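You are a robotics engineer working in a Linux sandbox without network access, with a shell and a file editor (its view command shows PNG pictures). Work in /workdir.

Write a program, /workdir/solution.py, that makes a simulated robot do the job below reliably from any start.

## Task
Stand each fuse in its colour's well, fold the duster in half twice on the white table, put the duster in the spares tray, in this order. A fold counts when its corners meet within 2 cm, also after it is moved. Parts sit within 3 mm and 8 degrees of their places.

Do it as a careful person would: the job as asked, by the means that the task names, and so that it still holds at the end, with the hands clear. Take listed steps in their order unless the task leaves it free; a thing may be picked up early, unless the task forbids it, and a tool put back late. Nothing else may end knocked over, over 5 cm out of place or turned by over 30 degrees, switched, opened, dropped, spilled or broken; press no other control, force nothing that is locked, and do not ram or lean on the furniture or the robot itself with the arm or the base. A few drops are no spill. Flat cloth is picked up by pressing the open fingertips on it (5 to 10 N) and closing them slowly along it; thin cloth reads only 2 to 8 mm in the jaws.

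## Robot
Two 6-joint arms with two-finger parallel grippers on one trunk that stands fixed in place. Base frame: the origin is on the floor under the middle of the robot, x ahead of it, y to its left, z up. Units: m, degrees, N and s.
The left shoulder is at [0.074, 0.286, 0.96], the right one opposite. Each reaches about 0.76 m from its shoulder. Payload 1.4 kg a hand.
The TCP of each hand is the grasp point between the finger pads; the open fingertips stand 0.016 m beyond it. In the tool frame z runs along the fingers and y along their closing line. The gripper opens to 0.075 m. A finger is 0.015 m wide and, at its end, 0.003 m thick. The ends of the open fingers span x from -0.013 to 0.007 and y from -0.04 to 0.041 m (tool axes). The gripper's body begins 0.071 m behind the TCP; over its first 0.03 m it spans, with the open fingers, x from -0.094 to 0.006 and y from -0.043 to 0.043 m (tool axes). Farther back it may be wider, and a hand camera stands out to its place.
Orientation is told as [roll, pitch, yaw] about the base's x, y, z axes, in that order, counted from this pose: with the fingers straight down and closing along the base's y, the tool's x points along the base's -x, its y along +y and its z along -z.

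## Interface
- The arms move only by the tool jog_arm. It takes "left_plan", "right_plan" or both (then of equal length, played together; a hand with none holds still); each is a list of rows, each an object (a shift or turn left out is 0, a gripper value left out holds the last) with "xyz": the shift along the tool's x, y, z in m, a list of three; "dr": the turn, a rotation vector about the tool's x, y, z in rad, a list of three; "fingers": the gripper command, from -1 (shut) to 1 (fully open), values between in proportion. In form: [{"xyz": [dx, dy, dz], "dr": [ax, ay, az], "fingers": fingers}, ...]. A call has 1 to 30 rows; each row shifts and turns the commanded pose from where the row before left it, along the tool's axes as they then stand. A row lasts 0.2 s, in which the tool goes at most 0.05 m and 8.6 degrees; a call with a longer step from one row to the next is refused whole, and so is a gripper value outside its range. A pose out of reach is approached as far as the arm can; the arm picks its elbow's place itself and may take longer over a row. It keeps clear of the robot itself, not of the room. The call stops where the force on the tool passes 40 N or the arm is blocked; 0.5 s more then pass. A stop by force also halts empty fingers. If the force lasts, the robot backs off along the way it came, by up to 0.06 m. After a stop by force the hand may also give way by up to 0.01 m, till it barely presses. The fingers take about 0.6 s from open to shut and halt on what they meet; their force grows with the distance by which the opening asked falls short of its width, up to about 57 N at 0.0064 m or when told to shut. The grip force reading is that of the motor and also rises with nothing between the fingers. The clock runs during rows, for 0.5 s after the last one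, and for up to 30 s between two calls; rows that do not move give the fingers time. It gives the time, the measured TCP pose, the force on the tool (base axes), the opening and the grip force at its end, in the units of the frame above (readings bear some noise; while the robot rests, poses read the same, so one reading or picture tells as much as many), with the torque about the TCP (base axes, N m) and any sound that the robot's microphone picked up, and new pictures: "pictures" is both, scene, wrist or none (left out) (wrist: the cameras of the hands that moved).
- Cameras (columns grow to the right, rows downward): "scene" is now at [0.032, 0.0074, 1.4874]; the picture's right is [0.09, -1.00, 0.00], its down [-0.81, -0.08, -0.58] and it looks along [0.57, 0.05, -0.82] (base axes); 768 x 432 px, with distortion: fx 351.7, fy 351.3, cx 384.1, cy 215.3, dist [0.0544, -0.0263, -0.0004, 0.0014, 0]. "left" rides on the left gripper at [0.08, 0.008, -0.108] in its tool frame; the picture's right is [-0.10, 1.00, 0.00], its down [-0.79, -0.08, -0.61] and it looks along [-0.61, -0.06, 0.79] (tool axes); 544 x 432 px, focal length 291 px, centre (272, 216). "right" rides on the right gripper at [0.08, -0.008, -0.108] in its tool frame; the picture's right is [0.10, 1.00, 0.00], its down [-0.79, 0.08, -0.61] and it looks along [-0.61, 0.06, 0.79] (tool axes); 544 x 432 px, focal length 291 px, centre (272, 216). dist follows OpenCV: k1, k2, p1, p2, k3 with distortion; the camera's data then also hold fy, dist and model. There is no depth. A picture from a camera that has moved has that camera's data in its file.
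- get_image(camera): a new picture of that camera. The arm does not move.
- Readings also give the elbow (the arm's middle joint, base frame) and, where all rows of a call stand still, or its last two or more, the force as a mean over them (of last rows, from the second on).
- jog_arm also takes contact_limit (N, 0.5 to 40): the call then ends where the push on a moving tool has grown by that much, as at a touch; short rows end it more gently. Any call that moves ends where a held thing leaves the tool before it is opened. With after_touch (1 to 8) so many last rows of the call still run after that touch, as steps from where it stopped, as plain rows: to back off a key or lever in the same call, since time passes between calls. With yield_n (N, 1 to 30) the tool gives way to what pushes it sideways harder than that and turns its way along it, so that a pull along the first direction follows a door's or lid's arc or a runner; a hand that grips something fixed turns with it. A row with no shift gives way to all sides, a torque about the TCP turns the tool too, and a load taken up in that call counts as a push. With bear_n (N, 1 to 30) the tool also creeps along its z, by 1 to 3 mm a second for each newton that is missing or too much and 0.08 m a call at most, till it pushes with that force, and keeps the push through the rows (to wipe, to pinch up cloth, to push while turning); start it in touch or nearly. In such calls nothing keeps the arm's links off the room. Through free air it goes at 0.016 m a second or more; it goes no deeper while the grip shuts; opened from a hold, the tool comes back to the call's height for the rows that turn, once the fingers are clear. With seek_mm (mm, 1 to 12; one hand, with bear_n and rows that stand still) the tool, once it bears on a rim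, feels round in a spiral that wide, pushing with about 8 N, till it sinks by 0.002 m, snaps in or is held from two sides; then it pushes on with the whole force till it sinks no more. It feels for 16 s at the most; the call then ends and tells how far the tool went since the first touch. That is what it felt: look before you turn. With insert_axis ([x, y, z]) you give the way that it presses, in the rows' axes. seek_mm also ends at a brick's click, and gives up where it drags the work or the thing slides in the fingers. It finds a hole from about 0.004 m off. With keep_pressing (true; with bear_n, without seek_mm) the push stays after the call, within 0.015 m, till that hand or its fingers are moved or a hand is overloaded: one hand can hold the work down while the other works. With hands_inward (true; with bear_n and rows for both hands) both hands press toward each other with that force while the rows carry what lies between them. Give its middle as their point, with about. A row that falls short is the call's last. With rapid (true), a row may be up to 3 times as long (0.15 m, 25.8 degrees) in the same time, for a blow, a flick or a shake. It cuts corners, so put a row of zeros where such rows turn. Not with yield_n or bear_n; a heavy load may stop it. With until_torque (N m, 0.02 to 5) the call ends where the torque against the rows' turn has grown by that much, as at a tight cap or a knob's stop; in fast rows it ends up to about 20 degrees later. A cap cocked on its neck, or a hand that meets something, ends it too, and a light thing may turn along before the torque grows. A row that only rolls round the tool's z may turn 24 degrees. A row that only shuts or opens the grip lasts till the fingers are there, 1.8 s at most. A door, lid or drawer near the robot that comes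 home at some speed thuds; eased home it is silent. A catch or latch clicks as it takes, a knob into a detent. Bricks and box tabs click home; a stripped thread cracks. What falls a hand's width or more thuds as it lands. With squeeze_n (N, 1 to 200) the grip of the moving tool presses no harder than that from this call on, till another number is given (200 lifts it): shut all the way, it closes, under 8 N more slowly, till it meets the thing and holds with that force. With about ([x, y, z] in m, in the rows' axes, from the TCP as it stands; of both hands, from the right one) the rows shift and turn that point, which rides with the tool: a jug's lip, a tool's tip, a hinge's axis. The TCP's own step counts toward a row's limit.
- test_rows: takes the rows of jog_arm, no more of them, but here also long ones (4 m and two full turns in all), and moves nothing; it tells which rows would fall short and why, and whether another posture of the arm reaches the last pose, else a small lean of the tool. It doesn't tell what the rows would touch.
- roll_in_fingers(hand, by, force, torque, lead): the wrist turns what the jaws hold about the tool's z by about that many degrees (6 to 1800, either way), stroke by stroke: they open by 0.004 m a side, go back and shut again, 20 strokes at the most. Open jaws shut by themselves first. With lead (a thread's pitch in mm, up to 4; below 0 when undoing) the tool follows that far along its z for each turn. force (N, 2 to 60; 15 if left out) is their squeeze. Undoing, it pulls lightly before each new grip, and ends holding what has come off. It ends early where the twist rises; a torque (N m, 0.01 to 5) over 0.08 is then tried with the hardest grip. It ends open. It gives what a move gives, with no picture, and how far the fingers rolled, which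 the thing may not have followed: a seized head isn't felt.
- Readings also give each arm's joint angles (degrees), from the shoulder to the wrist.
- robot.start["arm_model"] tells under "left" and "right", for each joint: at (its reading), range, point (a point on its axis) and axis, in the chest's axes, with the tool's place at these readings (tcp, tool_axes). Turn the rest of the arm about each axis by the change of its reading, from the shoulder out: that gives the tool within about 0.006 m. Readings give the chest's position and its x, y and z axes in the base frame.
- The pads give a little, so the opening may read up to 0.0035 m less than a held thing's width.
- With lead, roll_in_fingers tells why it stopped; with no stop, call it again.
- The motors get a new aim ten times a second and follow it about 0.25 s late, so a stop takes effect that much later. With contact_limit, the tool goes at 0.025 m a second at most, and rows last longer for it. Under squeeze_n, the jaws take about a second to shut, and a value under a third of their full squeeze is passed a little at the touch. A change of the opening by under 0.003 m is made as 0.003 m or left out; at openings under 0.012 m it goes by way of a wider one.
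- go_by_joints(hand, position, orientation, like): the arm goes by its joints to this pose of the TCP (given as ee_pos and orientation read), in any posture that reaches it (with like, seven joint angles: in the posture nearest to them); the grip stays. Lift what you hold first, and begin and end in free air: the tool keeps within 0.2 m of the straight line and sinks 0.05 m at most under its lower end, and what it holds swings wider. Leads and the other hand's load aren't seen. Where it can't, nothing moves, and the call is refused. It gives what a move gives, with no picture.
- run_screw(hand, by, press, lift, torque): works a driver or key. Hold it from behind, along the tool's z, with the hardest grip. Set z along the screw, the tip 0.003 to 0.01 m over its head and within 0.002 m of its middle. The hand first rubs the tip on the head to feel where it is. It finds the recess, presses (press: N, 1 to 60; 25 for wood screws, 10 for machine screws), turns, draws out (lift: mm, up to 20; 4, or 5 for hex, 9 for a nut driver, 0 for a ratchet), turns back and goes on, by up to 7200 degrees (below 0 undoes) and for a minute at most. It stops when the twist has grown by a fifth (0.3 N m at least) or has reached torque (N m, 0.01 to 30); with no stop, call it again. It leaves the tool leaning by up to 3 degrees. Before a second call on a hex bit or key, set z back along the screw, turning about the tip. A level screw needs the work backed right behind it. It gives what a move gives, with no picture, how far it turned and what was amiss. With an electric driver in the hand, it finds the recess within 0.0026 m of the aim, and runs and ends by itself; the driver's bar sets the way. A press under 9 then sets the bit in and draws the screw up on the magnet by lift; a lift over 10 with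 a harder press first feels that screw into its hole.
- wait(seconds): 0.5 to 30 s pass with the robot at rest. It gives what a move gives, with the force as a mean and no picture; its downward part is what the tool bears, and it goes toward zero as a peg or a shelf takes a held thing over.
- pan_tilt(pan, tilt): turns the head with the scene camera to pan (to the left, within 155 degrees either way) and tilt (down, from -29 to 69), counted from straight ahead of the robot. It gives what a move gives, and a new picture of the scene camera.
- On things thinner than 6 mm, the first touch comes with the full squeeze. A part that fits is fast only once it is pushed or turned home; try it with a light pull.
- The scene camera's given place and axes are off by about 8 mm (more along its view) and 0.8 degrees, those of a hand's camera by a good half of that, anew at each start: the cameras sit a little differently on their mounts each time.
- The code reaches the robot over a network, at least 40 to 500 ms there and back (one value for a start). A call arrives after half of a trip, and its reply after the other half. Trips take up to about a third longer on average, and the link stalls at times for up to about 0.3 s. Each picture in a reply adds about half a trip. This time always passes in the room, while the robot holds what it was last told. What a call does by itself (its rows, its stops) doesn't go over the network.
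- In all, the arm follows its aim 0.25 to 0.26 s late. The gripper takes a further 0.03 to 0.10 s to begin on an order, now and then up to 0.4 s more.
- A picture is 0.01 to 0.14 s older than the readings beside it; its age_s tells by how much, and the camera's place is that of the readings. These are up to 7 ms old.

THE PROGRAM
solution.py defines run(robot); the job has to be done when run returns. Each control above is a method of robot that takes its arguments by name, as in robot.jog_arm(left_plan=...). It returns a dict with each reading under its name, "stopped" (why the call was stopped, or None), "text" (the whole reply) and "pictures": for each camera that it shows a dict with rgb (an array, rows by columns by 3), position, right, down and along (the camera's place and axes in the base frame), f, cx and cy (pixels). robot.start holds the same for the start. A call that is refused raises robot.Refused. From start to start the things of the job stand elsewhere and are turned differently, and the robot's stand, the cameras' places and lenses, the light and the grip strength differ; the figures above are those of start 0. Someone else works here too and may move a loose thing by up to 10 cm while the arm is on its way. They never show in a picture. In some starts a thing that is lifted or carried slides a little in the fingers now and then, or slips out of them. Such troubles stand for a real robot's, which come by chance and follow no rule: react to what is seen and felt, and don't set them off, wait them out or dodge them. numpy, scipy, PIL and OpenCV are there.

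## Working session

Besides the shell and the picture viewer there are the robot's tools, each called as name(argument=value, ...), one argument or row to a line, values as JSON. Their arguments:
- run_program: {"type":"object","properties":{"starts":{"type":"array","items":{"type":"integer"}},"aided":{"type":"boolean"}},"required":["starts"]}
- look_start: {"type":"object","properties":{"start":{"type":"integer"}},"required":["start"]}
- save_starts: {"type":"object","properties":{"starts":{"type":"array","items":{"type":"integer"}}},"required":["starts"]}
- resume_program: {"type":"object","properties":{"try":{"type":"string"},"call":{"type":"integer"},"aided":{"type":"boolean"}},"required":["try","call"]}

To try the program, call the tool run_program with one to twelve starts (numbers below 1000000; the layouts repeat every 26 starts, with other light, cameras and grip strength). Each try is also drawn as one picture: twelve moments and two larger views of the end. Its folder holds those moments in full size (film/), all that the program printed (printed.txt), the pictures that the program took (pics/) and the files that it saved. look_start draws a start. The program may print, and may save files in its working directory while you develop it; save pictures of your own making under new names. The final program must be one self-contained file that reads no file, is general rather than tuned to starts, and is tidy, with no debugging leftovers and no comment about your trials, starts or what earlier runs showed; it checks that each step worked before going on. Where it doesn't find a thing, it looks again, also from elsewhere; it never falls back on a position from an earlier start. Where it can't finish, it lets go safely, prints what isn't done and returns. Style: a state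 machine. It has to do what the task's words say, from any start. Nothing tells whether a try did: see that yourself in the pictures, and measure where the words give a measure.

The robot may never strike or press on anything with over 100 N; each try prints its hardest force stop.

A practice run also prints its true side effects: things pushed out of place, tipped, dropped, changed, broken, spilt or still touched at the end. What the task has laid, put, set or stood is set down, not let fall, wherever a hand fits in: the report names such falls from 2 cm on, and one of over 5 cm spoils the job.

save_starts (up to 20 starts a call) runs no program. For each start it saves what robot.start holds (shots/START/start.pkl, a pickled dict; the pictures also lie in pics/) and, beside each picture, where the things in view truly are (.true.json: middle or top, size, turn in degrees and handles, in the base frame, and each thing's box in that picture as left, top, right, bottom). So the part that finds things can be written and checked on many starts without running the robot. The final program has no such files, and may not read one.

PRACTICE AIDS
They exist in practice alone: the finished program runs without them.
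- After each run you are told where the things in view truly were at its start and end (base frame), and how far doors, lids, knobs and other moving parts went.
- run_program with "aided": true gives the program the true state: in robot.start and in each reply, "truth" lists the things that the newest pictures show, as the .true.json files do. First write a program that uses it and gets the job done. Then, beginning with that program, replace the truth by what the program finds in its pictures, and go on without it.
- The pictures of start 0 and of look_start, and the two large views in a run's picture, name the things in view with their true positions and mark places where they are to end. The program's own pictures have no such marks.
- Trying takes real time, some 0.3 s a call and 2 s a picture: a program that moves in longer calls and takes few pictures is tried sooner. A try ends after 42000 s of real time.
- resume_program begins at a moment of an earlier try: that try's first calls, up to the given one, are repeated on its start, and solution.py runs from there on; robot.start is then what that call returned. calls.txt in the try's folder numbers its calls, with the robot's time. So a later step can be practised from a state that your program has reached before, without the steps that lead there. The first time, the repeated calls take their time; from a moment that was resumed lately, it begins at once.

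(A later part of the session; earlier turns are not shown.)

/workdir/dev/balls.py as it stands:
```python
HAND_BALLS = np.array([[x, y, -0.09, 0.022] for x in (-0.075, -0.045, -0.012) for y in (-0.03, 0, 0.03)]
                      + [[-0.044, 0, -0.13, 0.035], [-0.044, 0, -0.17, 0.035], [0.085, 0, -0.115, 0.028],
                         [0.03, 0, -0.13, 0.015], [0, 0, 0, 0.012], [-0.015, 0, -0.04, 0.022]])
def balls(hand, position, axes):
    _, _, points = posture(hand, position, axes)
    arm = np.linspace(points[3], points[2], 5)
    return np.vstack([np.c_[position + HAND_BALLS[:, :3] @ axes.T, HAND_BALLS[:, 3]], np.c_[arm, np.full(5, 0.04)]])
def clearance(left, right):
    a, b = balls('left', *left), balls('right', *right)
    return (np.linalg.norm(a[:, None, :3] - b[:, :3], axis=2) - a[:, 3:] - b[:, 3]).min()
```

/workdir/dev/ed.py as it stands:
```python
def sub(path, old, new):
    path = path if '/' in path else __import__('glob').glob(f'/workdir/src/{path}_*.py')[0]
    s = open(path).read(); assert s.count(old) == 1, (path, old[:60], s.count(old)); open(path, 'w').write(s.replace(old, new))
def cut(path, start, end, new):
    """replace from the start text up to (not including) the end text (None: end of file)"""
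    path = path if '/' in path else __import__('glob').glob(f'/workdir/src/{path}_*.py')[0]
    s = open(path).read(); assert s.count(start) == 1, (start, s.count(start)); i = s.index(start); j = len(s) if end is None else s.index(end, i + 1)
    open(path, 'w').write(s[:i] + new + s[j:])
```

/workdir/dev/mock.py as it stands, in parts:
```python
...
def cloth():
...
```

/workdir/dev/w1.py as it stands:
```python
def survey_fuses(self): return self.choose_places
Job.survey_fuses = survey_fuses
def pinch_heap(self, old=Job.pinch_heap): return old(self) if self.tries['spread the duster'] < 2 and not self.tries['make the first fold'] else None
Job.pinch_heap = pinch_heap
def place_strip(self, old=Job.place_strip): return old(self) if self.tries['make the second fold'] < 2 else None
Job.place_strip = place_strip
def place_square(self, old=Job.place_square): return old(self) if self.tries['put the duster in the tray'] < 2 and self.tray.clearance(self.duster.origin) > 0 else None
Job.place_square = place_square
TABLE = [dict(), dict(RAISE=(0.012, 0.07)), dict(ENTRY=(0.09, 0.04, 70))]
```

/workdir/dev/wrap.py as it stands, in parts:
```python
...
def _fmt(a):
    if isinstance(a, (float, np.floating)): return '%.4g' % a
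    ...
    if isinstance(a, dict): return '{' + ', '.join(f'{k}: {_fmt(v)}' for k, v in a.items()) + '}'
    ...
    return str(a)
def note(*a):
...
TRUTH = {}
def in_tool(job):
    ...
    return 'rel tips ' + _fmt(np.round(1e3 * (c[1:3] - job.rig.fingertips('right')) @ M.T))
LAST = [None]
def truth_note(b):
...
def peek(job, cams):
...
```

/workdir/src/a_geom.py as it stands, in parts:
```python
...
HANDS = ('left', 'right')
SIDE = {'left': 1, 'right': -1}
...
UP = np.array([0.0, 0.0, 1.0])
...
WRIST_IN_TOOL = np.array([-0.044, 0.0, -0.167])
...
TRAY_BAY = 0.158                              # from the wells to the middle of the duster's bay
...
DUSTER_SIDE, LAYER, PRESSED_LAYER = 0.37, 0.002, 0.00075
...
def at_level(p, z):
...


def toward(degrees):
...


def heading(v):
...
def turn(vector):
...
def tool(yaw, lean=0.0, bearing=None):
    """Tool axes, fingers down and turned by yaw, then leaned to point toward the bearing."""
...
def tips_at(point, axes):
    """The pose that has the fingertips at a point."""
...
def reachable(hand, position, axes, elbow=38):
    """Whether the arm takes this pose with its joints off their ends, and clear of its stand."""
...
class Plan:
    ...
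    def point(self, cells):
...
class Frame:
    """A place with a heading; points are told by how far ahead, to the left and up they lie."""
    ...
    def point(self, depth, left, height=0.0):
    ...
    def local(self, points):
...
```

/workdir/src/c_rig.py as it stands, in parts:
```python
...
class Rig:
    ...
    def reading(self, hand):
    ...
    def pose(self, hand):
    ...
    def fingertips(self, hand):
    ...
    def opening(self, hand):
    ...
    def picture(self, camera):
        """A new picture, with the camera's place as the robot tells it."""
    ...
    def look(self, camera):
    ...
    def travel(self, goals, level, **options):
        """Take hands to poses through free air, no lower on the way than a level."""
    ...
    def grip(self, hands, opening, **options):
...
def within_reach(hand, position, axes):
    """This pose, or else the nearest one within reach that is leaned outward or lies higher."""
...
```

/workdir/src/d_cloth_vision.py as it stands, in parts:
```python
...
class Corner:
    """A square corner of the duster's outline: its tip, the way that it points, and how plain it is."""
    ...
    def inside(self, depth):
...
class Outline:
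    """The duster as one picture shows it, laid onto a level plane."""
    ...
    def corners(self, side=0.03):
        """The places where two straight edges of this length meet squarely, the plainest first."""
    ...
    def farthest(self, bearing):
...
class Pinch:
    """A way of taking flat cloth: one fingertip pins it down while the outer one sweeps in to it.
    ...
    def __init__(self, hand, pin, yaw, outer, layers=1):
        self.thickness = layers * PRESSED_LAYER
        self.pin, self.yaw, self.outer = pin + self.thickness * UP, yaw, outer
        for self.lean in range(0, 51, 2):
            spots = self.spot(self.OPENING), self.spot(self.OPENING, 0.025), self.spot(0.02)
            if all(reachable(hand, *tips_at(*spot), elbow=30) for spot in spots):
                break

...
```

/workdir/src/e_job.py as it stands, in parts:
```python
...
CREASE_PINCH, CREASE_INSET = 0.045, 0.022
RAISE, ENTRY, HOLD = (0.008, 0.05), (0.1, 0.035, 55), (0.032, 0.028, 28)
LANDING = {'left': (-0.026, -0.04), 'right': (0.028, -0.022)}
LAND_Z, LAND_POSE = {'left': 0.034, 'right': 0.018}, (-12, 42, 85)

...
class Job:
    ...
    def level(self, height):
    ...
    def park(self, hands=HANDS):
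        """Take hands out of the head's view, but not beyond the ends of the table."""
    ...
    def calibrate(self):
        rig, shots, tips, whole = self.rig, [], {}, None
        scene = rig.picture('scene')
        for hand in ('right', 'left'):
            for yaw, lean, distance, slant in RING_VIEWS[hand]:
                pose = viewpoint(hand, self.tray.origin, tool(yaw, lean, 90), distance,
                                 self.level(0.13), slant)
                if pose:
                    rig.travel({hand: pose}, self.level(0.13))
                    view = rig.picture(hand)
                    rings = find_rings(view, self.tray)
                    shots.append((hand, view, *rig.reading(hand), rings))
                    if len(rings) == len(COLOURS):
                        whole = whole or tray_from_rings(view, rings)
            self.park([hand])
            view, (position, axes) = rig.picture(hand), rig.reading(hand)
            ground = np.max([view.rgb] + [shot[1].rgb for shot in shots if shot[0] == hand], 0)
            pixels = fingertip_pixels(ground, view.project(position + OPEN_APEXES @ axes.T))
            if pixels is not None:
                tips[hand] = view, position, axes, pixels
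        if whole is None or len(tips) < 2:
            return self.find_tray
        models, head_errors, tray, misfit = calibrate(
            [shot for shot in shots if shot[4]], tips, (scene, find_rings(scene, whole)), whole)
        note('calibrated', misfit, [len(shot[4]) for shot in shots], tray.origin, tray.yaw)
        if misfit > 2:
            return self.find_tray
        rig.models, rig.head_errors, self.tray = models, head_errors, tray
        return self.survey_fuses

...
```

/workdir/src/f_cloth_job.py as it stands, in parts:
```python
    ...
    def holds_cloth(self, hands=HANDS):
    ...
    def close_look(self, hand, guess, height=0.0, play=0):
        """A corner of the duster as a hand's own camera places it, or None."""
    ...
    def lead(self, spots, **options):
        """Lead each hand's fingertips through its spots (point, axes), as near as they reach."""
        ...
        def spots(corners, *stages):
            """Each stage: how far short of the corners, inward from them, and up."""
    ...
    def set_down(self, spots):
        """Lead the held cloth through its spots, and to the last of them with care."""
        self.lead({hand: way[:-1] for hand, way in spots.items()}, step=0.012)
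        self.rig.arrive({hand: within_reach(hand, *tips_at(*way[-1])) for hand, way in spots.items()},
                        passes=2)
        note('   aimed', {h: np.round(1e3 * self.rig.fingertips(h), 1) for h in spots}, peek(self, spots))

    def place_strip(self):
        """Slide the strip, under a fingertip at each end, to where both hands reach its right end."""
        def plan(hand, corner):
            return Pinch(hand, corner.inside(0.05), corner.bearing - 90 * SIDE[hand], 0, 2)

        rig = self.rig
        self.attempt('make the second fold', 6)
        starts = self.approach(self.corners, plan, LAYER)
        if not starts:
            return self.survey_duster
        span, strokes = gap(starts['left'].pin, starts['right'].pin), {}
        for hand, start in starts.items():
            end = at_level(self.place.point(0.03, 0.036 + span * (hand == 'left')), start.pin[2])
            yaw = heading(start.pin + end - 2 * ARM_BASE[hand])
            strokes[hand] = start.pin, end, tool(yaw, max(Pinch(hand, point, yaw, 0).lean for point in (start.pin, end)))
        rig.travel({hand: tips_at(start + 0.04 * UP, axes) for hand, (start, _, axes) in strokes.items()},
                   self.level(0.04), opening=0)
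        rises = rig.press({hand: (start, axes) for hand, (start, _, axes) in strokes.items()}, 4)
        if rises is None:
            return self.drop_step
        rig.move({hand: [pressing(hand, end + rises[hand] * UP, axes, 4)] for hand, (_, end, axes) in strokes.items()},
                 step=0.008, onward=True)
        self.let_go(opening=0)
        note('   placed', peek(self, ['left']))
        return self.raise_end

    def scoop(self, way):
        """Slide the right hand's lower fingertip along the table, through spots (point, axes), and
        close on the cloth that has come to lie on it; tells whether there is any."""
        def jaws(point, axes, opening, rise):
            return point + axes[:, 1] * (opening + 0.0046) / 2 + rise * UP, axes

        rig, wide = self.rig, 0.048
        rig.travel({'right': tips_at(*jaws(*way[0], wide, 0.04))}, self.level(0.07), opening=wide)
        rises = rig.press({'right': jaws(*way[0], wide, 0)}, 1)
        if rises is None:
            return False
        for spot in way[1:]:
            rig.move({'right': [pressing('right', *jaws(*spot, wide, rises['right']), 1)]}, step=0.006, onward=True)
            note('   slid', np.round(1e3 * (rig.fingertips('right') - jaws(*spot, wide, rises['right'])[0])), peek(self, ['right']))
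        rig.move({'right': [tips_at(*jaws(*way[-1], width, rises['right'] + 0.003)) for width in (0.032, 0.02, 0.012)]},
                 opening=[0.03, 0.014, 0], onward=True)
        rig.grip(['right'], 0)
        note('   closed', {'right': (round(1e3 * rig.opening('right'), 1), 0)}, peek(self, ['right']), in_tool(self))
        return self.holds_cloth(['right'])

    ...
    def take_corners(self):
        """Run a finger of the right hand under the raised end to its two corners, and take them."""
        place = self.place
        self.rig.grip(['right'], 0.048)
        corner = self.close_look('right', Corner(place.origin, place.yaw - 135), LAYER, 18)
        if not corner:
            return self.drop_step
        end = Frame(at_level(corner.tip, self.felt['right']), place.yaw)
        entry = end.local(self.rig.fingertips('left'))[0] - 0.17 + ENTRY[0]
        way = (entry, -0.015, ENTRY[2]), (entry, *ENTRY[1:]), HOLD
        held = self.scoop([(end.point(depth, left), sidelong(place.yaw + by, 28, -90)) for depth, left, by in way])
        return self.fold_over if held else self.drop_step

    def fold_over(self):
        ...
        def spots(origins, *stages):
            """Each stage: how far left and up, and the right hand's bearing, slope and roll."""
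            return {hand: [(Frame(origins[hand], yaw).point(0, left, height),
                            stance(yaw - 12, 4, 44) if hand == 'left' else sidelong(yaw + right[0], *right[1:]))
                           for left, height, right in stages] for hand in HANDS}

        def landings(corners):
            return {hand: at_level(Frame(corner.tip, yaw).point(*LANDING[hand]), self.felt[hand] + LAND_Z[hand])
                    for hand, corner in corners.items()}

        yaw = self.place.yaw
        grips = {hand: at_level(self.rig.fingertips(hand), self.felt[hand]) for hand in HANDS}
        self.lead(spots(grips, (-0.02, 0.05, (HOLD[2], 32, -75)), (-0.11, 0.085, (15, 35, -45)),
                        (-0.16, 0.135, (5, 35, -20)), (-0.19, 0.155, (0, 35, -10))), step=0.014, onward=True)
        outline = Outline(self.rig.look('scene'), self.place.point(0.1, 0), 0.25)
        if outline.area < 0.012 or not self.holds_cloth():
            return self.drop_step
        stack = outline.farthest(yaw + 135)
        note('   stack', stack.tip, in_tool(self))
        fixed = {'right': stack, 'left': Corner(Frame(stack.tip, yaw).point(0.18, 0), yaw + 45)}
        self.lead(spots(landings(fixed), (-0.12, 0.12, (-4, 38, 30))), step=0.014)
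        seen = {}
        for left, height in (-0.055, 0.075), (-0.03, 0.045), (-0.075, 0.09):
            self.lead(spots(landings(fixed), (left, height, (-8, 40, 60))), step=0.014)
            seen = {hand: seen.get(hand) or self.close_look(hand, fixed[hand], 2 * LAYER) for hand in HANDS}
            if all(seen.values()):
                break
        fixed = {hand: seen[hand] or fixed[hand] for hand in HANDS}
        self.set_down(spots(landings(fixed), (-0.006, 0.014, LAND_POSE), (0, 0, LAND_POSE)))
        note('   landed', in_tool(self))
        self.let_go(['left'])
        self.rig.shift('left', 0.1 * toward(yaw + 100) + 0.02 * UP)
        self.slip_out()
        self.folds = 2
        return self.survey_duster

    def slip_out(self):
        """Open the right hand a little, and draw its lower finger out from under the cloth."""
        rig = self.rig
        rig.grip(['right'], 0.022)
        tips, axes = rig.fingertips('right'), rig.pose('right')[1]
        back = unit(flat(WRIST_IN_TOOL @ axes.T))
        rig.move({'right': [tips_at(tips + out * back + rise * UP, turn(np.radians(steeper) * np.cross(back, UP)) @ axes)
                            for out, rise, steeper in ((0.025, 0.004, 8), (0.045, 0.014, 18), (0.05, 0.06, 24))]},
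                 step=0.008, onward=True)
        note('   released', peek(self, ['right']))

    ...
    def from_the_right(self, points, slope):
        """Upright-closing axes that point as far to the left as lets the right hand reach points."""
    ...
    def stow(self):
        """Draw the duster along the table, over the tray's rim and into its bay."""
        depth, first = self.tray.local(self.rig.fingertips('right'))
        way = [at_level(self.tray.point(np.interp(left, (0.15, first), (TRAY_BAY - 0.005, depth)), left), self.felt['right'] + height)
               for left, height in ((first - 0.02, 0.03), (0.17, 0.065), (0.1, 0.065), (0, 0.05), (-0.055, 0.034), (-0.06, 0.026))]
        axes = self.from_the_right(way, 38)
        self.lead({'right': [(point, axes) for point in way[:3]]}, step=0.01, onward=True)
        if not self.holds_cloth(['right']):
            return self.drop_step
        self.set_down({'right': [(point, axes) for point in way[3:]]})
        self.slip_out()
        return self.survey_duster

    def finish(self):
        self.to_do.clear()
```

View /tmp/a.png

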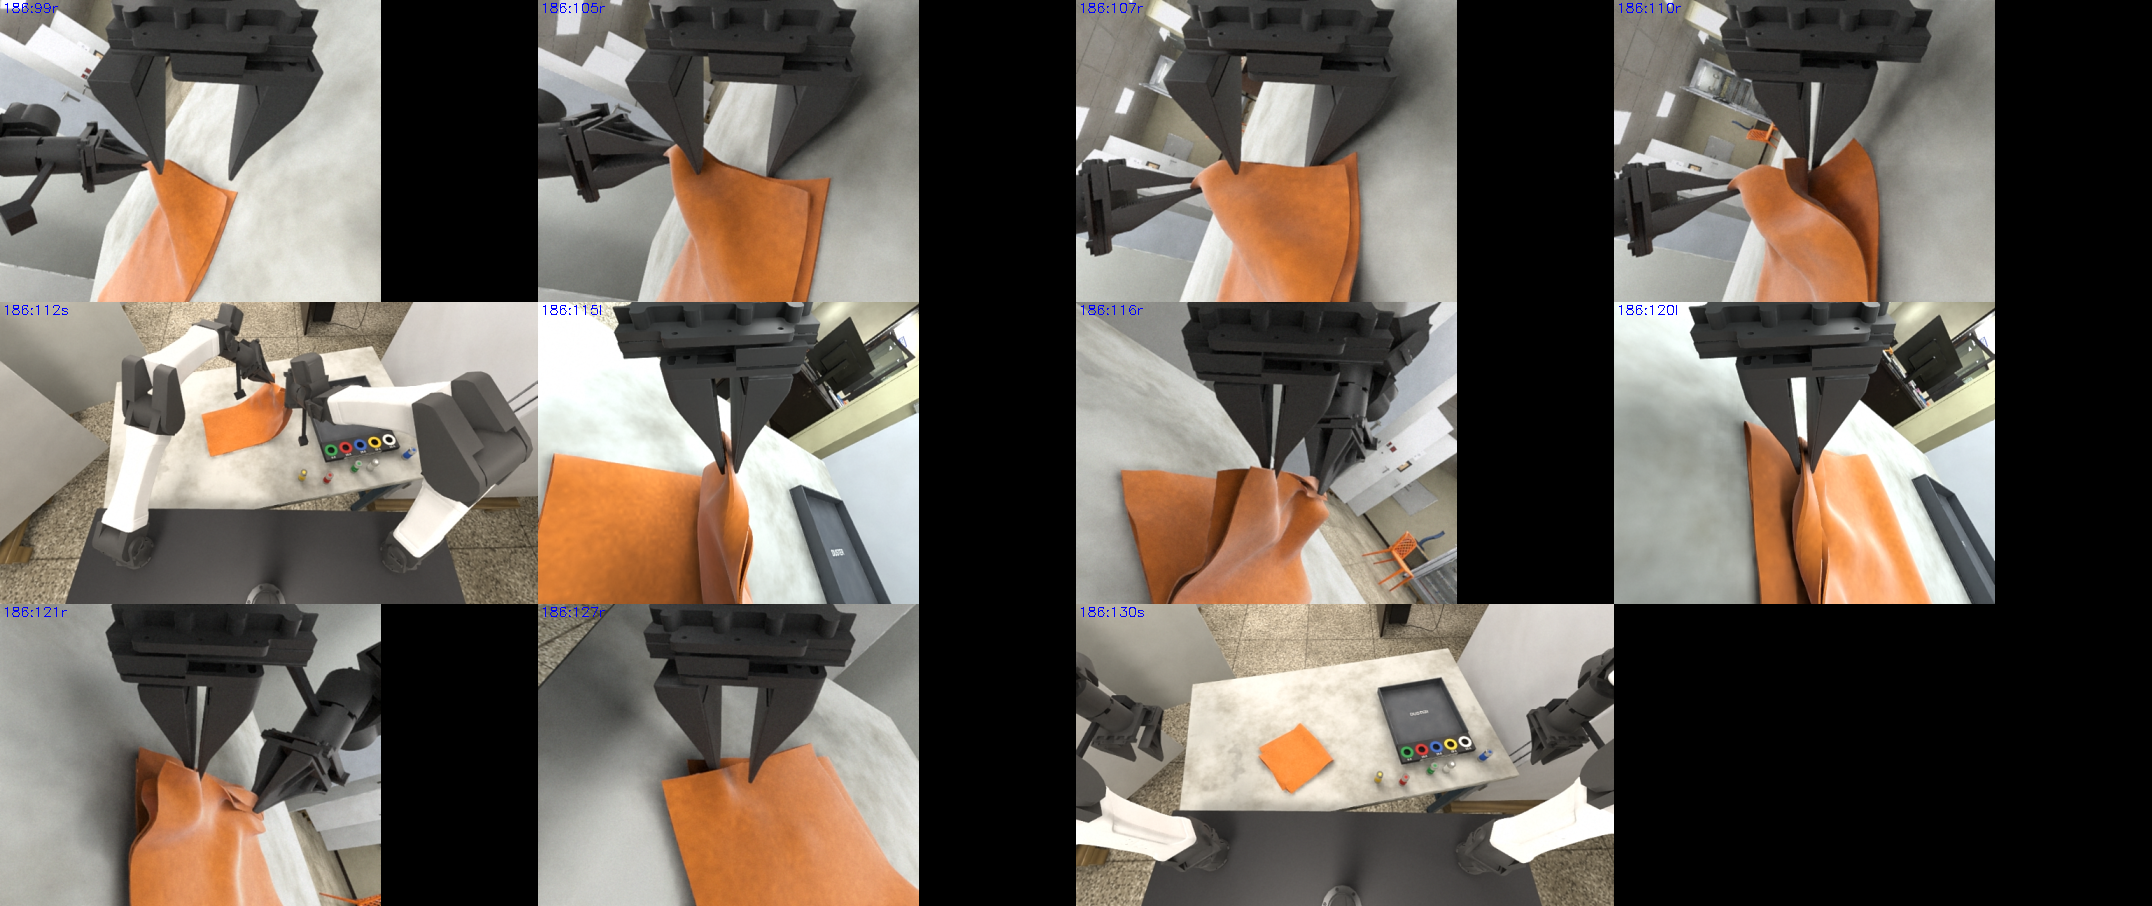

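```bash
cd /workdir && for s in 157 159 161 186 191 219 220; do echo == $s; sed -n '/raise_end/,/place_square/p' runs/050_start$s/trace.txt | grep -E "corner (l|r)|closed|stack|aimed|landed|pressed|arrive .left.*right" | cut -c1-120 | head -16; done
```

```text
== 157
  corner left ([540.9 114.2 744.6], [-18 -12 0], -3, 0.9389)
   pressed {left: ([-5 3 -3.6], 11.1)}
   pressed {left: ([-5 3 -3.7], 11.9)}
   closed {left: (8.1, 2, [-4 -11 4])}
  corner right ([405.2 66.7 738.3], [20 -13 0], 18, 0.6977)
   pressed {right: ([0.6 1.6 2.3], 1.3)}
   closed {right: (2, 0)}  rel tips [[-40 -14 20] [-32 -23 -12]]
   stack [0.3816 0.1799 0.7343] rel tips [[-44 16 25] [-52 9 14]]
  corner left None
  corner right ([369.3 176.9 740.3], [-12 -3 0], 0, 0.8817)
  corner left ([552.9 223.7 738.9], [-3 -3 0], 0, 0.9498)
   arrive {left: [-15.7603 -4.6029 -16.7414], right: [5.1944 -1.9898 2.1345]} ([1.7 -4.7 0.1], [-0.2 1.4 0.4])
   arrive {left: [-13.6693 -2.0195 -13.3818], right: [6.3799 1.2949 3.7089]} ([0.3 -3.3 0.4], [-1 1.2 0.9])
   aimed {left: [523.7 176.2 755.6], right: [408.7 164.2 758.2]} 
   landed rel tips [[-40 -3 28] [-35 -15 38]]
== 159
  corner left ([542.5 109.9 746.3], [-16 -17 0], -3, 0.9364)
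   pressed {left: ([-5.5 2.4 -1], 10.8)}
   closed {left: (6.8, 2, [-7 -12 1])}
  corner right ([398.3 71.9 741.1], [13 -8 0], 18, 0.7719)
   pressed {right: ([2.9 1.4 0.3], 2.8)}
   closed {right: (2, 0)}  rel tips [[-43 -15 21] [-36 -27 -8]]
   stack [0.3726 0.1934 0.742] rel tips [[-46 10 19] [-53 5 5]]
  corner left None
  corner right ([355.5 200.6 743.1], [-17 7 0], 0, 0.3669)
  corner left ([540.9 231.2 743.3], [-6 -9 0], 0, 0.962)
   arrive {left: [-15.2146 -1.4293 -15.0622], right: [6.8884 -4.4618 0.585]} ([0.7 -3.8 0.4], [0.3 1.3 0.7])
   arrive {left: [-15.8706 0.1904 -14.2653], right: [4.5766 -1.0827 1.3448]} ([0.1 -3.3 0.3], [-0.4 1.3 0.5])
   aimed {left: [509.5 186 759.1], right: [393 185.4 758.8]} 
   landed rel tips [[-37 -7 27] [-32 -15 34]]
== 161
  corner left ([555.1 120.1 750.8], [-4 -7 0], -3, 0.9364)
   pressed {left: ([-3.1 2.4 -1.5], 7.2)}
   closed {left: (5.6, 6, [0 -12 1])}
  corner right ([415.5 69.8 748.9], [30 -10 0], 18, 0.8026)
   pressed {right: ([1.6 0.6 0.5], 1.5)}
   closed {right: (2.5, 0)}  rel tips [[-20 -20 6] [-38 -28 13]]
   stack [0.4101 0.1604 0.7491] rel tips [[-23 -6 5] [-41 -3 13]]
  corner left None
  corner right None
  corner left None
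  corner right None
  corner left None
  corner right None
   arrive {left: [-4.9862 -2.3011 -8.1044], right: [0.7858 -2.6399 3.2612]} ([0.1 -2.3 0.3], [-0 0.9 0.3])
   arrive {left: [-3.2442 2.0367 -12.8758], right: [2.9722 1.7744 1.1783]} ([0.3 -1.6 -0.1], [-1 0.7 0.3])
   aimed {left: [565.7 163.6 764.6], right: [445.9 148.3 766.2]} 
== 186
  corner left ([540.3 114.1 747.5], [-19 -13 0], -3, 0.9494)
   pressed {left: ([-8.5 3.4 -2.4], 12.3)}
   closed {left: (7.1, 2, [-4 -12 1])}
  corner right ([413.7 76.6 743.8], [29 -3 0], 18, 0.5294)
   pressed {right: ([1.7 -0.1 2.6], 2.7)}
   closed {right: (2.4, 0)}  rel tips [[-37 4 24] [-42 -21 -10]]
   stack [0.3741 0.1979 0.7429] rel tips [[-37 36 8] [-52 8 5]]
  corner left ([548.2 244.5 743.1], [0 0 0], 0, 0.7169)
  corner right ([364.8 197.9 745.8], [-9 0 0], 0, 0.823)
   arrive {left: [-17.2835 -4.1723 -14.6095], right: [8.5986 -2.4624 4.2417]} ([0.7 -4.5 0.5], [-0.5 2 0.6])
   arrive {left: [-15.8433 -2.3836 -13.9634], right: [7.875 0.9361 4.4147]} ([0.3 -3.9 0.2], [-1.4 1.6 0.8])
   aimed {left: [516.7 196.7 759.2], right: [405.7 184.9 764.5]} 
   landed rel tips [[-32 -4 -19] [-45 -7 15]]
== 191
  corner left ([544.5 118 747.5], [-14 -9 0], -3, 0.9597)
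   pressed {left: ([-7.2 2.2 -3.5], 10.8)}
   pressed {left: ([-7.3 2.4 -3.6], 12.3)}
   closed {left: (6.1, 2, [-8 -11 2])}
  corner right ([423.6 83.7 741.9], [39 4 0], 18, 0.2876)
   pressed {right: ([-0.8 0.6 1.9], 3.7)}
   closed {right: (0, 0)}  rel tips [[-27 -8 1] [-10 -14 -11]]
  corner left ([293.5 431.7 739.9], [-9 -15 0], -6, 0.7087)
  corner right ([404.5 83.5 741.9], [-10 -4 0], 3, 0.4831)
   arrive {left: [-3.9594 -0.6443 -2.7342], right: [3.2611 1.4026 4.3199]} ([0.2 -0.2 0.4], [-1 0.9 -0.3])
   arrive {left: [-5.2481 -1.5273 -3.5493], right: [-0.8307 -1.6815 -6.2444]} ([0.1 -0.5 0.5], [0.3 -0.4 0.3])
   pressed {left: ([-6.3 -1.7 1.5], 9.3), right: ([-3.2 -1.3 -2.9], 5.7)}
  corner left ([564.4 116.5 743.9], [6 -10 0], -3, 0.976)
   pressed {left: ([-3.6 2.3 -0.3], 10)}
   closed {left: (7, 8, [-1 -12 1])}
  corner right ([434 74.4 741.9], [49 -6 0], 12, 0.3243)
== 219
  corner left ([537.5 105.3 746], [-21 -21 0], -6, 0.9535)
   pressed {left: ([-4.6 2.8 -3.7], 9)}
   pressed {left: ([-4.7 2.3 -3.8], 12.9)}
   closed {left: (7.4, 2, [-5 -13 3])}
  corner right ([396.8 69.7 739.3], [12 -10 0], 12, 0.5928)
   pressed {right: ([1.4 0.1 2.1], 2.5)}
   closed {right: (2.5, 0)}  rel tips [[-32 -11 22] [-40 -9 6]]
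   stack [0.3726 0.1799 0.7367] rel tips [[-33 16 32] [-43 10 18]]
  corner left None
  corner right ([363 181 741.3], [-10 1 0], 0, 0.5578)
  corner left ([546.4 218.1 740.2], [-0 -8 0], 0, 0.7453)
   arrive {left: [-19.7607 -2.998 -13.4415], right: [11.4154 -5.3296 9.8136]} ([0.4 -5.8 0.5], [-0.3 2.7 1.2])
   arrive {left: [-19.8602 -0.7968 -15.1363], right: [9.8747 -0.0558 5.8505]} ([0.5 -4.6 0.4], [-1.5 1.9 1])
   aimed {left: [510.8 171.9 755.2], right: [406 167 761.5]} 
   landed rel tips [[-37 7 36] [-38 -5 40]]
== 220
  corner left ([532.7 92.5 747.2], [-26 -34 0], -9, 0.886)
   pressed {left: ([-5.3 4.5 -3.2], 11.7)}
   pressed {left: ([-6.7 3.5 -3.8], 13)}
   closed {left: (8, 2, [-1 -13 1])}
  corner right ([377.9 66.9 742.9], [-7 -13 0], 9, 0.8567)
   pressed {right: ([2.6 1 2.9], 1.3)}
   closed {right: (2.5, 0)}  rel tips [[-21 -29 18] [-22 -31 -0]]
   stack [0.3456 0.1769 0.7437] rel tips [[-29 -9 23] [-32 -22 11]]
  corner left None
  corner right ([323.3 185.5 744.9], [-22 9 0], 0, 0.681)
  corner left ([512.7 221.6 741.3], [-7 -2 0], 0, 0.8855)
   arrive {left: [-17.4243 -2.4663 -10.9454], right: [6.5074 -2.4909 4.8815]} ([0.9 -4.4 0.2], [0.4 1.7 0.8])
   arrive {left: [-17.2306 -0.9065 -12.5188], right: [6.3966 0.2901 5.2641]} ([0.6 -3.8 0.1], [-0.5 1.1 0.7])
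   aimed {left: [480 175.2 759], right: [362.7 171.8 764.4]} 
   landed rel tips [[-15 -16 31] [-7 -29 38]]
```

```bash
cd /workdir && python dev/at.py 50 'take_corners' 3,4 6 0.6 100,0,544,432 157 159 161 191 219 220; cp /tmp/a.png /tmp/b.png; python dev/at.py 50 'calibrate' 1,2,3,4,5,6,7,8,9,10,11,12 4 0.5 - 188
```

```text
(518, 1596, 3)
(648, 1536, 3)
```

View /tmp/b.png

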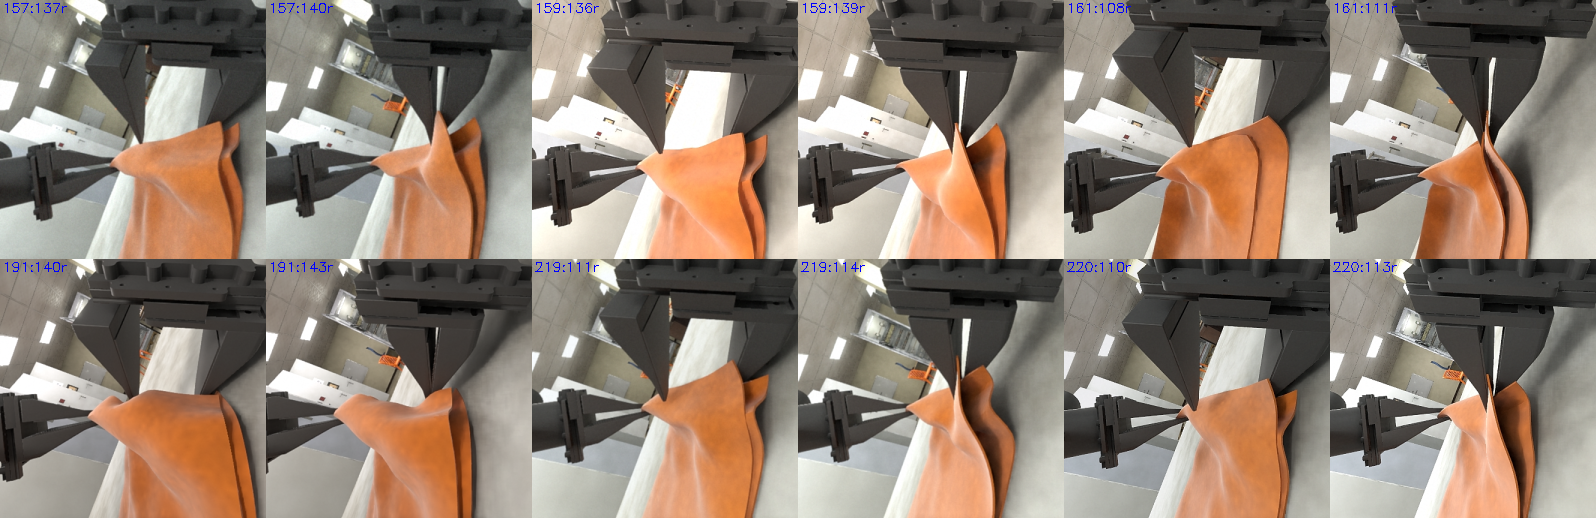

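View /tmp/a.png

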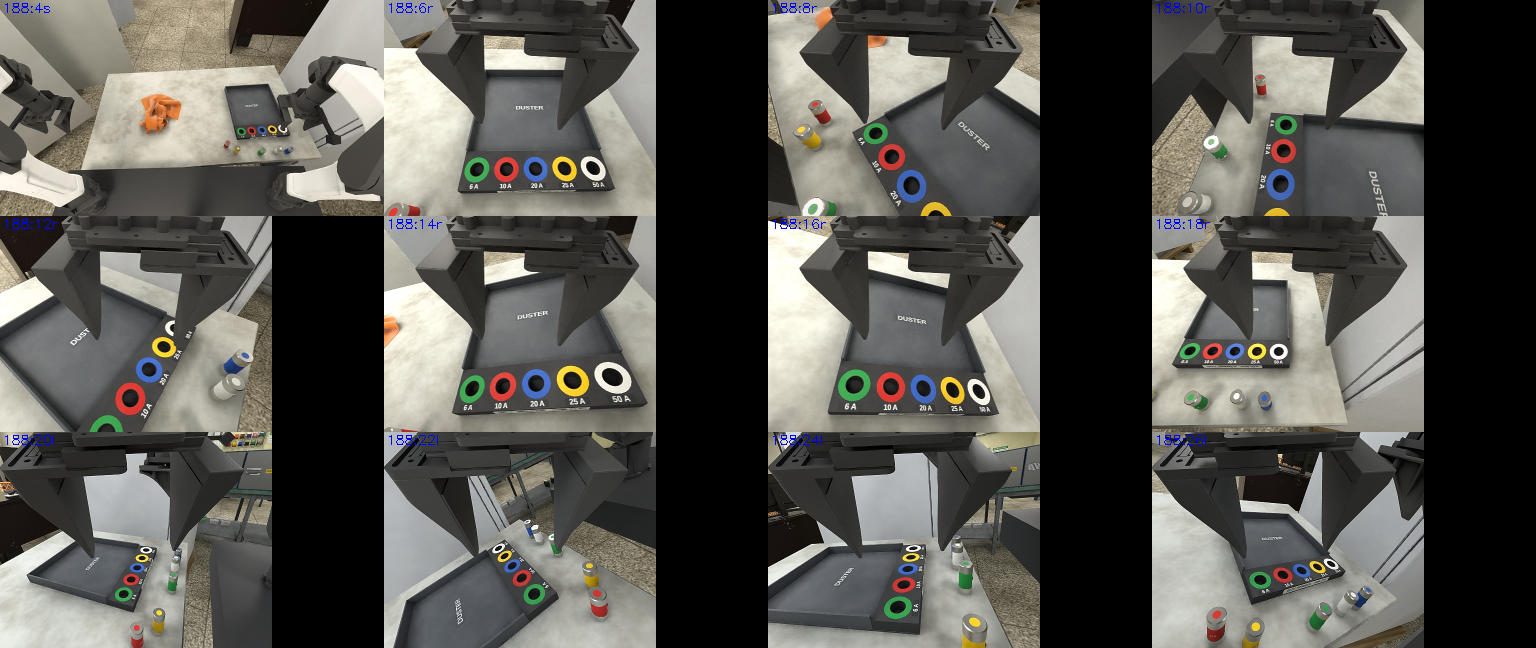

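```bash
cd /workdir && sed -n '/place_strip/,/drop_step/p' runs/050_start191/trace.txt | grep -E "TRUTH|corner|slid|closed|^#" | cut -c1-100 | awk '{k=$2 $3 $5 $6 $8 $9; if(k!=p)print; p=k}' | head -24; for s in 157 186; do sed -n '/take_square/,/stow/p' runs/050_start$s/trace.txt | grep -E "TRUTH|corner|slid|closed|pressed|by" | cut -c1-90| awk '{k=$2 $3 $5 $6 $8 $9; if(k!=p)print; p=k}'; done; python dev/at.py 50 'take_corners' 1,2 4 0.6 100,0,544,432 191 220; cp /tmp/a.png /tmp/b.png;  python dev/at.py 50 'take_square' 2,3 4 0.6 100,0,544,432 157 159 186 219; python -c "
import cv2,numpy as np
cv2.imwrite('/tmp/a.png',np.vstack([cv2.imread('/tmp/b.png'),cv2.imread('/tmp/a.png')]))"
```

```text
#106 t=226 place_strip
  corner left ([355.6 403.1 743.5], [-23 -21 0], 0, 0.5721)
  corner right ([308.3 32.2 741.9], [-5 -7 0], 0, 0.9688)
TRUTH [[353 400 28] [317 46 12] [315 34 1] [350 394 13]] top 28 | 0-3 [4 5 15] 1-2 [5 11 11] 2-3 [-1
TRUTH [[285 443 22] [374 96 9] [379 85 1] [288 435 13]] top 22 | 0-3 [-1 9 9] 1-2 [-2 12 8] 2-3 [-3 
TRUTH [[285 443 22] [375 96 9] [380 85 1] [288 435 13]] top 22 | 0-3 [-1 9 9] 1-2 [-2 12 8] 2-3 [-2 
TRUTH [[284 442 25] [371 89 8] [374 81 1] [287 434 13]] top 25 | 0-3 [-1 9 12] 1-2 [-1 9 7] 2-3 [-7 
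#118 t=253 raise_end
  corner left ([544.5 118 747.5], [-14 -9 0], -3, 0.9597)
TRUTH [[288 437 25] [382 84 7] [383 76 1] [291 429 13]] top 25 | 0-3 [-1 9 12] 1-2 [1 8 6] 2-3 [-2 -
   closed {left: (6.1, 2, [-8 -11 2])}
TRUTH [[288 428 25] [435 98 6] [440 92 1] [292 419 13]] top 81 | 0-3 [-2 10 12] 1-2 [-3 7 5] 2-3 [58
#129 t=277 take_corners
  corner right ([423.6 83.7 741.9], [39 4 0], 18, 0.2876)
TRUTH [[288 428 25] [440 106 6] [448 103 1] [292 419 13]] top 82 | 0-3 [-2 10 12] 1-2 [-7 5 5] 2-3 [
TRUTH [[288 428 25] [440 108 6] [450 107 1] [292 419 13]] top 82 | 0-3 [-2 10 12] 1-2 [-9 4 5] 2-3 [
   slid [4 -4 1] 
TRUTH [[288 428 25] [429 110 6] [441 106 1] [292 419 13]] top 81 | 0-3 [-2 10 12] 1-2 [-11 7 5] 2-3 
   slid [4 1 3] 
TRUTH [[288 428 25] [426 105 13] [444 104 1] [292 419 13]] top 81 | 0-3 [-2 10 12] 1-2 [-17 6 12] 2-
TRUTH [[288 428 25] [426 106 13] [444 104 1] [292 419 13]] top 81 | 0-3 [-2 10 12] 1-2 [-17 7 12] 2-
   closed {right: (0, 0)}  rel tips [[-27 -8 1] [-10 -14 -11]]
#143 t=295 drop_step
#149 t=310 place_strip
  corner right ([424.9 -17.3 740.3], [1 10 0], 3, 0.7056)
   by 60
   pressed {right: ([0.6 0.6 0.2], 0.9)}
TRUTH [[401 179 3] [363 180 1] [370 167 5] [403 175 1]] top 28 | 0-3 [-1 4 2] 1-2 [-3 14 -
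TRUTH [[400 183 3] [362 184 1] [369 172 5] [402 179 1]] top 28 | 0-3 [-1 4 2] 1-2 [-4 13 -
   slid [7 -5 1] 
TRUTH [[396 190 3] [358 191 1] [364 179 4] [398 186 1]] top 45 | 0-3 [-1 4 2] 1-2 [-3 13 -
   closed {right: (2, 0)}  rel tips [[-107 181 -11] [-104 168 -8]]
  corner right ([393.2 7.7 745.8], [1 10 0], 0, 0.7723)
   by 60
   pressed {right: ([0.9 1.3 2], 2.6)}
TRUTH [[354 198 3] [334 175 1] [331 176 4] [356 191 1]] top 25 | 0-3 [0 7 2] 1-2 [3 -2 -3]
TRUTH [[354 199 3] [333 176 1] [331 177 4] [356 191 1]] top 25 | 0-3 [0 8 2] 1-2 [2 -1 -3]
   slid [6 -4 1] 
TRUTH [[352 206 3] [331 184 1] [328 185 4] [353 198 1]] top 32 | 0-3 [1 8 2] 1-2 [3 -2 -3]
   closed {right: (6, 0)}  rel tips [[-108 150 -15] [-111 151 -12]]
(259, 1064, 3)
(518, 1064, 3)
```

View /tmp/a.png

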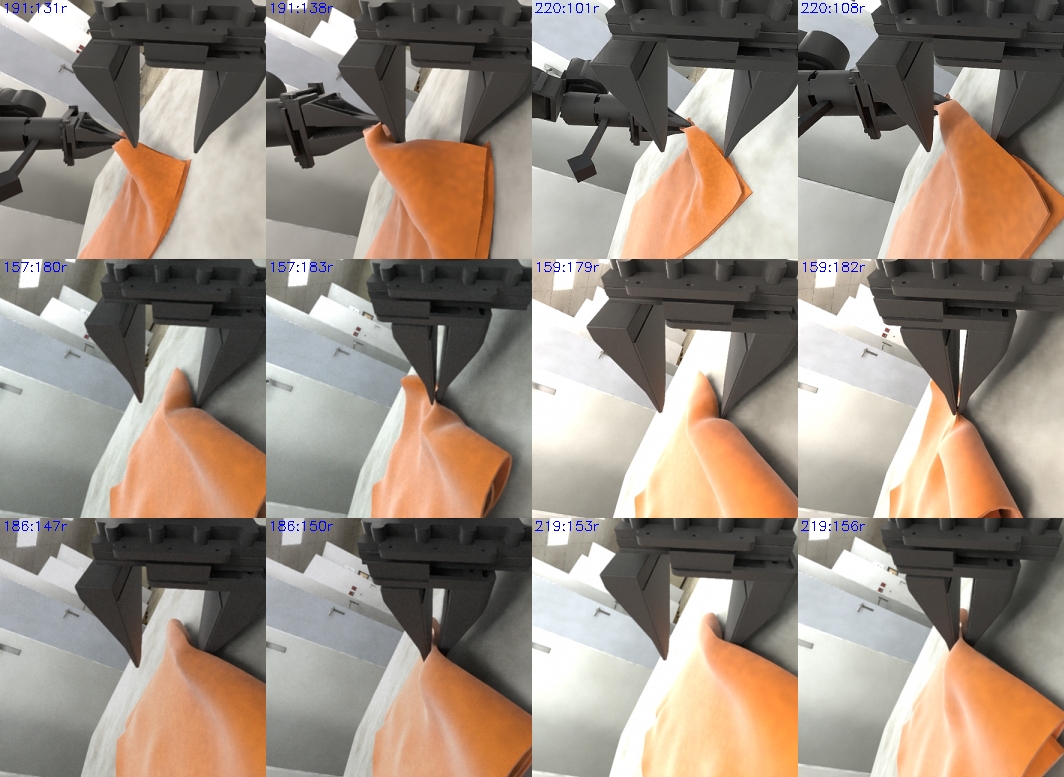

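```bash
cd /workdir/dev && cp -r ../src /tmp/src_050 && python - <<'E'
from ed import *
sub('e',"""            self.park([hand])
            view, (position, axes) = rig.picture(hand), rig.reading(hand)
""","""            bare = self.tray.point(-0.02, 0.27 + 0.05 * (hand == 'left'), 0.14)
            rig.travel({hand: within_reach(hand, bare, tool(self.tray.yaw))}, self.level(0.13))
            view, (position, axes) = rig.picture(hand), rig.reading(hand)
            self.park([hand])
""")
sub('d',"reachable(hand, *tips_at(*spot), elbow=30)","reachable(hand, *tips_at(*spot), elbow=42)")
sub('f',"return Pinch(hand, corner.inside(0.05), corner.bearing - 90 * SIDE[hand], 0, 2)",
"""pin = corner.inside(0.05) + 0.03 * toward(corner.bearing - 135 * SIDE[hand])
            return Pinch(hand, pin, corner.bearing - 90 * SIDE[hand], 0, 2)""")
sub('f',"self.place.point(0.03, 0.036 + span","self.place.point(0.065, 0.036 + span")
cut('f',"        corner = self.close_look('right', Corner(place.origin, place.yaw - 135), LAYER, 18)","        entry = end.local","""        outline = Outline(self.rig.look('right'), at_level(place.point(0.02, 0.02), self.felt['right'] + LAYER), 0.1, 0.001)
        if outline.area < 0.002:
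            return self.drop_step
        end = Frame(at_level(outline.farthest(place.yaw - 135).tip, self.felt['right']), place.yaw)
        note('   end', end.origin, far_tip(self, None, end.origin))
""")
sub('f',"rises['right'])[0])), peek(self, ['right']))","rises['right'])[0])), far_tip(self, jaws))")
cut('f',"        def landings(corners):","        yaw = self.place.yaw\n","""        def landings(corners):
            right = Frame(Frame(corners['right'].tip, yaw).point(*LANDING), yaw)
            places = {'right': right.origin, 'left': right.point(LAND_SPAN, right.local(corners['left'].tip)[1] - 0.04)}
            return {hand: at_level(places[hand], self.felt[hand] + LAND_Z[hand]) for hand in HANDS}

""")
sub('f',"(-0.12, 0.12, (-4, 38, 30))), step=0.014)","(-0.12, 0.12, (-4, 38, 30))), step=0.014, onward=True)")
sub('f',"(left, height, (-8, 40, 60))), step=0.014)","(left, height, (-8, 40, 60))), step=0.014, onward=True)")
sub('f',"self.lead({hand: way[:-1] for hand, way in spots.items()}, step=0.012)","self.lead({hand: way[:-1] for hand, way in spots.items()}, step=0.012, onward=True)")
sub('f',"""+ 0.02 * UP)
        self.slip_out()
""","""+ 0.02 * UP)
        note('   alone', in_tool(self))
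        self.slip_out(yaw + SLIP[0], SLIP[1])
""")
cut('f',"    def slip_out(self):","    def place_square",'''    def slip_out(self, bearing, steeper):
        """Open the right hand a little, and draw its lower finger out from under the cloth."""
        rig, out = self.rig, toward(bearing)
        tips, axes = rig.fingertips('right'), rig.pose('right')[1]
        rig.grip(['right'], 0.016)
        self.lead({'right': [(tips + by * out + rise * UP, turn(np.radians(share * steeper) * np.cross(out, UP)) @ axes)
                             for by, rise, share in ((0.025, 0.002, 0.3), (0.045, 0.008, 0.7), (0.055, 0.06, 1))]},
                  step=0.008, onward=True)
        note('   released', peek(self, ['right']))

''')
cut('f',"        depth, first = self.tray.local(self.rig.fingertips('right'))","    def finish",'''        def point(left, height):
            along = np.interp(left, (0.15, first), (TRAY_BAY - 0.005, depth))
            return at_level(self.tray.point(along, left), self.felt['right'] + height)

        depth, first = self.tray.local(self.rig.fingertips('right'))
        way = [point(*stage) for stage in ((first - 0.02, 0.03), (0.17, 0.065), (0.1, 0.065), (0, 0.05), (-0.045, 0.038))]
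        axes = self.from_the_right(way + [point(-0.08, 0.026)], 38)
        self.lead({'right': [(stage, axes) for stage in way]}, step=0.01, onward=True)
        outline = Outline(self.rig.look('scene'), self.tray.point(TRAY_BAY, 0, 0.02), 0.3)
        if not self.holds_cloth(['right']) or outline.area < 0.008:
            return self.drop_step
        left = np.clip(self.tray.local(self.rig.fingertips('right'))[1] + 0.1 - self.tray.local(outline.rim)[1].max(), -0.085, -0.045)
        note('   last', left)
        self.set_down({'right': [(point(left, height), axes) for height in (0.034, 0.026)]})
        self.slip_out(heading(axes @ WRIST_IN_TOOL), 24)
        return self.survey_duster

''')
sub('e',"LANDING = {'left': (-0.026, -0.04), 'right': (0.028, -0.022)}","LANDING, LAND_SPAN, SLIP = (0.038, -0.022), 0.104, (130, 0)")
sub('e',"RAISE, ENTRY, HOLD = (0.008, 0.05)","RAISE, ENTRY, HOLD = (0, 0.02)")
sub('e',"{'left': 0.034, 'right': 0.018}","{'left': 0.028, 'right': 0.02}")
s=open('wrap.py').read()
s=s.replace("LAST = [None]","""def far_tip(job, jaws, tip=None):
    b = job.place.yaw; M = np.array([toward(b), toward(b + 90), UP])
    if tip is None:
        v = job.rig.look('right')
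        if job.folds == 2: return ''
        tip = Outline(v, at_level(job.place.point(0.02, 0.02), job.felt['right'] + LAYER), 0.1, 0.001).farthest(b - 135).tip
    if 'duster' not in TRUTH: return ''
    c = np.array(TRUTH['duster']['own_corners'])[2]; low = job.rig.fingertips('right') - job.rig.pose('right')[1][:, 1] * (job.rig.opening('right') + 0.0046) / 2
    return 'seen-true ' + _fmt(np.round(1e3 * M @ (tip - c))) + (' true-tip ' + _fmt(np.round(1e3 * M @ (c - low))) if jaws else '')
LAST = [None]""")
open('wrap.py','w').write(s)
s=open('w1.py').read()
s=s[:s.index('TABLE')]+"TABLE = [dict(), dict(RAISE=(0, 0.032)), dict(RAISE=(0, 0.01))]\n"
open('w1.py','w').write(s)
E
cd .. && python dev/build.py extra=w1 && for s in 1 23; do V=0 python dev/mock.py $s c 2>&1 | tail -3; grep -E "^#|unreach|CLEAR|Trace|Error|by " /tmp/mock/trace.txt | cut -c1-130 | awk '{k=$1 $2; if(k!=p||$1!="unreachable")printf "%s |", $0; p=k}' | tail -32; done
```

```text
1786 lines
The job is done.
time 6.6196184158325195
#0 t=0 find_tray |#3 t=7 calibrate |#30 t=42 survey_fuses |#30 t=42 choose_places |#30 t=42 survey_duster |#31 t=42 pinch_heap |   CLEARANCE -18 |   CLEARANCE -18 |   CLEARANCE -18 |   CLEARANCE -22 |   CLEARANCE -22 |   CLEARANCE -22 |#39 t=60 spread |   CLEARANCE -20 |   CLEARANCE -9 |#45 t=83 survey_duster |#48 t=92 pinch_edge |#56 t=112 lay_half |#59 t=129 fold_back |#70 t=142 survey_duster |#73 t=148 place_strip |#85 t=177 raise_end |   CLEARANCE 57 |   CLEARANCE 56 |   CLEARANCE 49 |   CLEARANCE 50 |   CLEARANCE 58 |#93 t=192 take_corners |   CLEARANCE 53 |   CLEARANCE 57 |#108 t=200 fold_over |   CLEARANCE 31 |   CLEARANCE 24 |   CLEARANCE 24 |   CLEARANCE 19 |   CLEARANCE 20 |   CLEARANCE 20 |   CLEARANCE 18 |   CLEARANCE 45 |   CLEARANCE 59 |#126 t=224 survey_duster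 |#129 t=231 place_square |#138 t=241 take_square |   by 60 |#151 t=249 stow |   by 45 |#160 t=262 survey_duster |#162 t=265 finish |Not done: stand the fuses in their wells; fold the duster twice; put the duster in the tray
time 4.537176609039307
#0 t=0 find_tray |#3 t=6 calibrate |#30 t=41 survey_fuses |#30 t=41 choose_places |#30 t=41 survey_duster |#31 t=41 pinch_heap |   CLEARANCE 58 |   CLEARANCE 57 |   CLEARANCE 55 |   CLEARANCE 53 |   CLEARANCE 53 |   CLEARANCE 53 |#39 t=62 spread |   CLEARANCE 54 |   CLEARANCE 58 |   unreachable left [0.4196 0.3557 1.0133] [2 6 93 70 2 112] |#45 t=86 survey_duster |   unreachable left [0.6251 0.3924 0.8592] [5 75 14 91 0 116] |#48 t=95 pinch_edge |#55 t=114 lay_half |#58 t=131 fold_back |#70 t=146 survey_duster |#73 t=152 place_strip |#76 t=161 survey_duster |#79 t=168 place_strip |#82 t=177 survey_duster |#85 t=184 place_strip |
```

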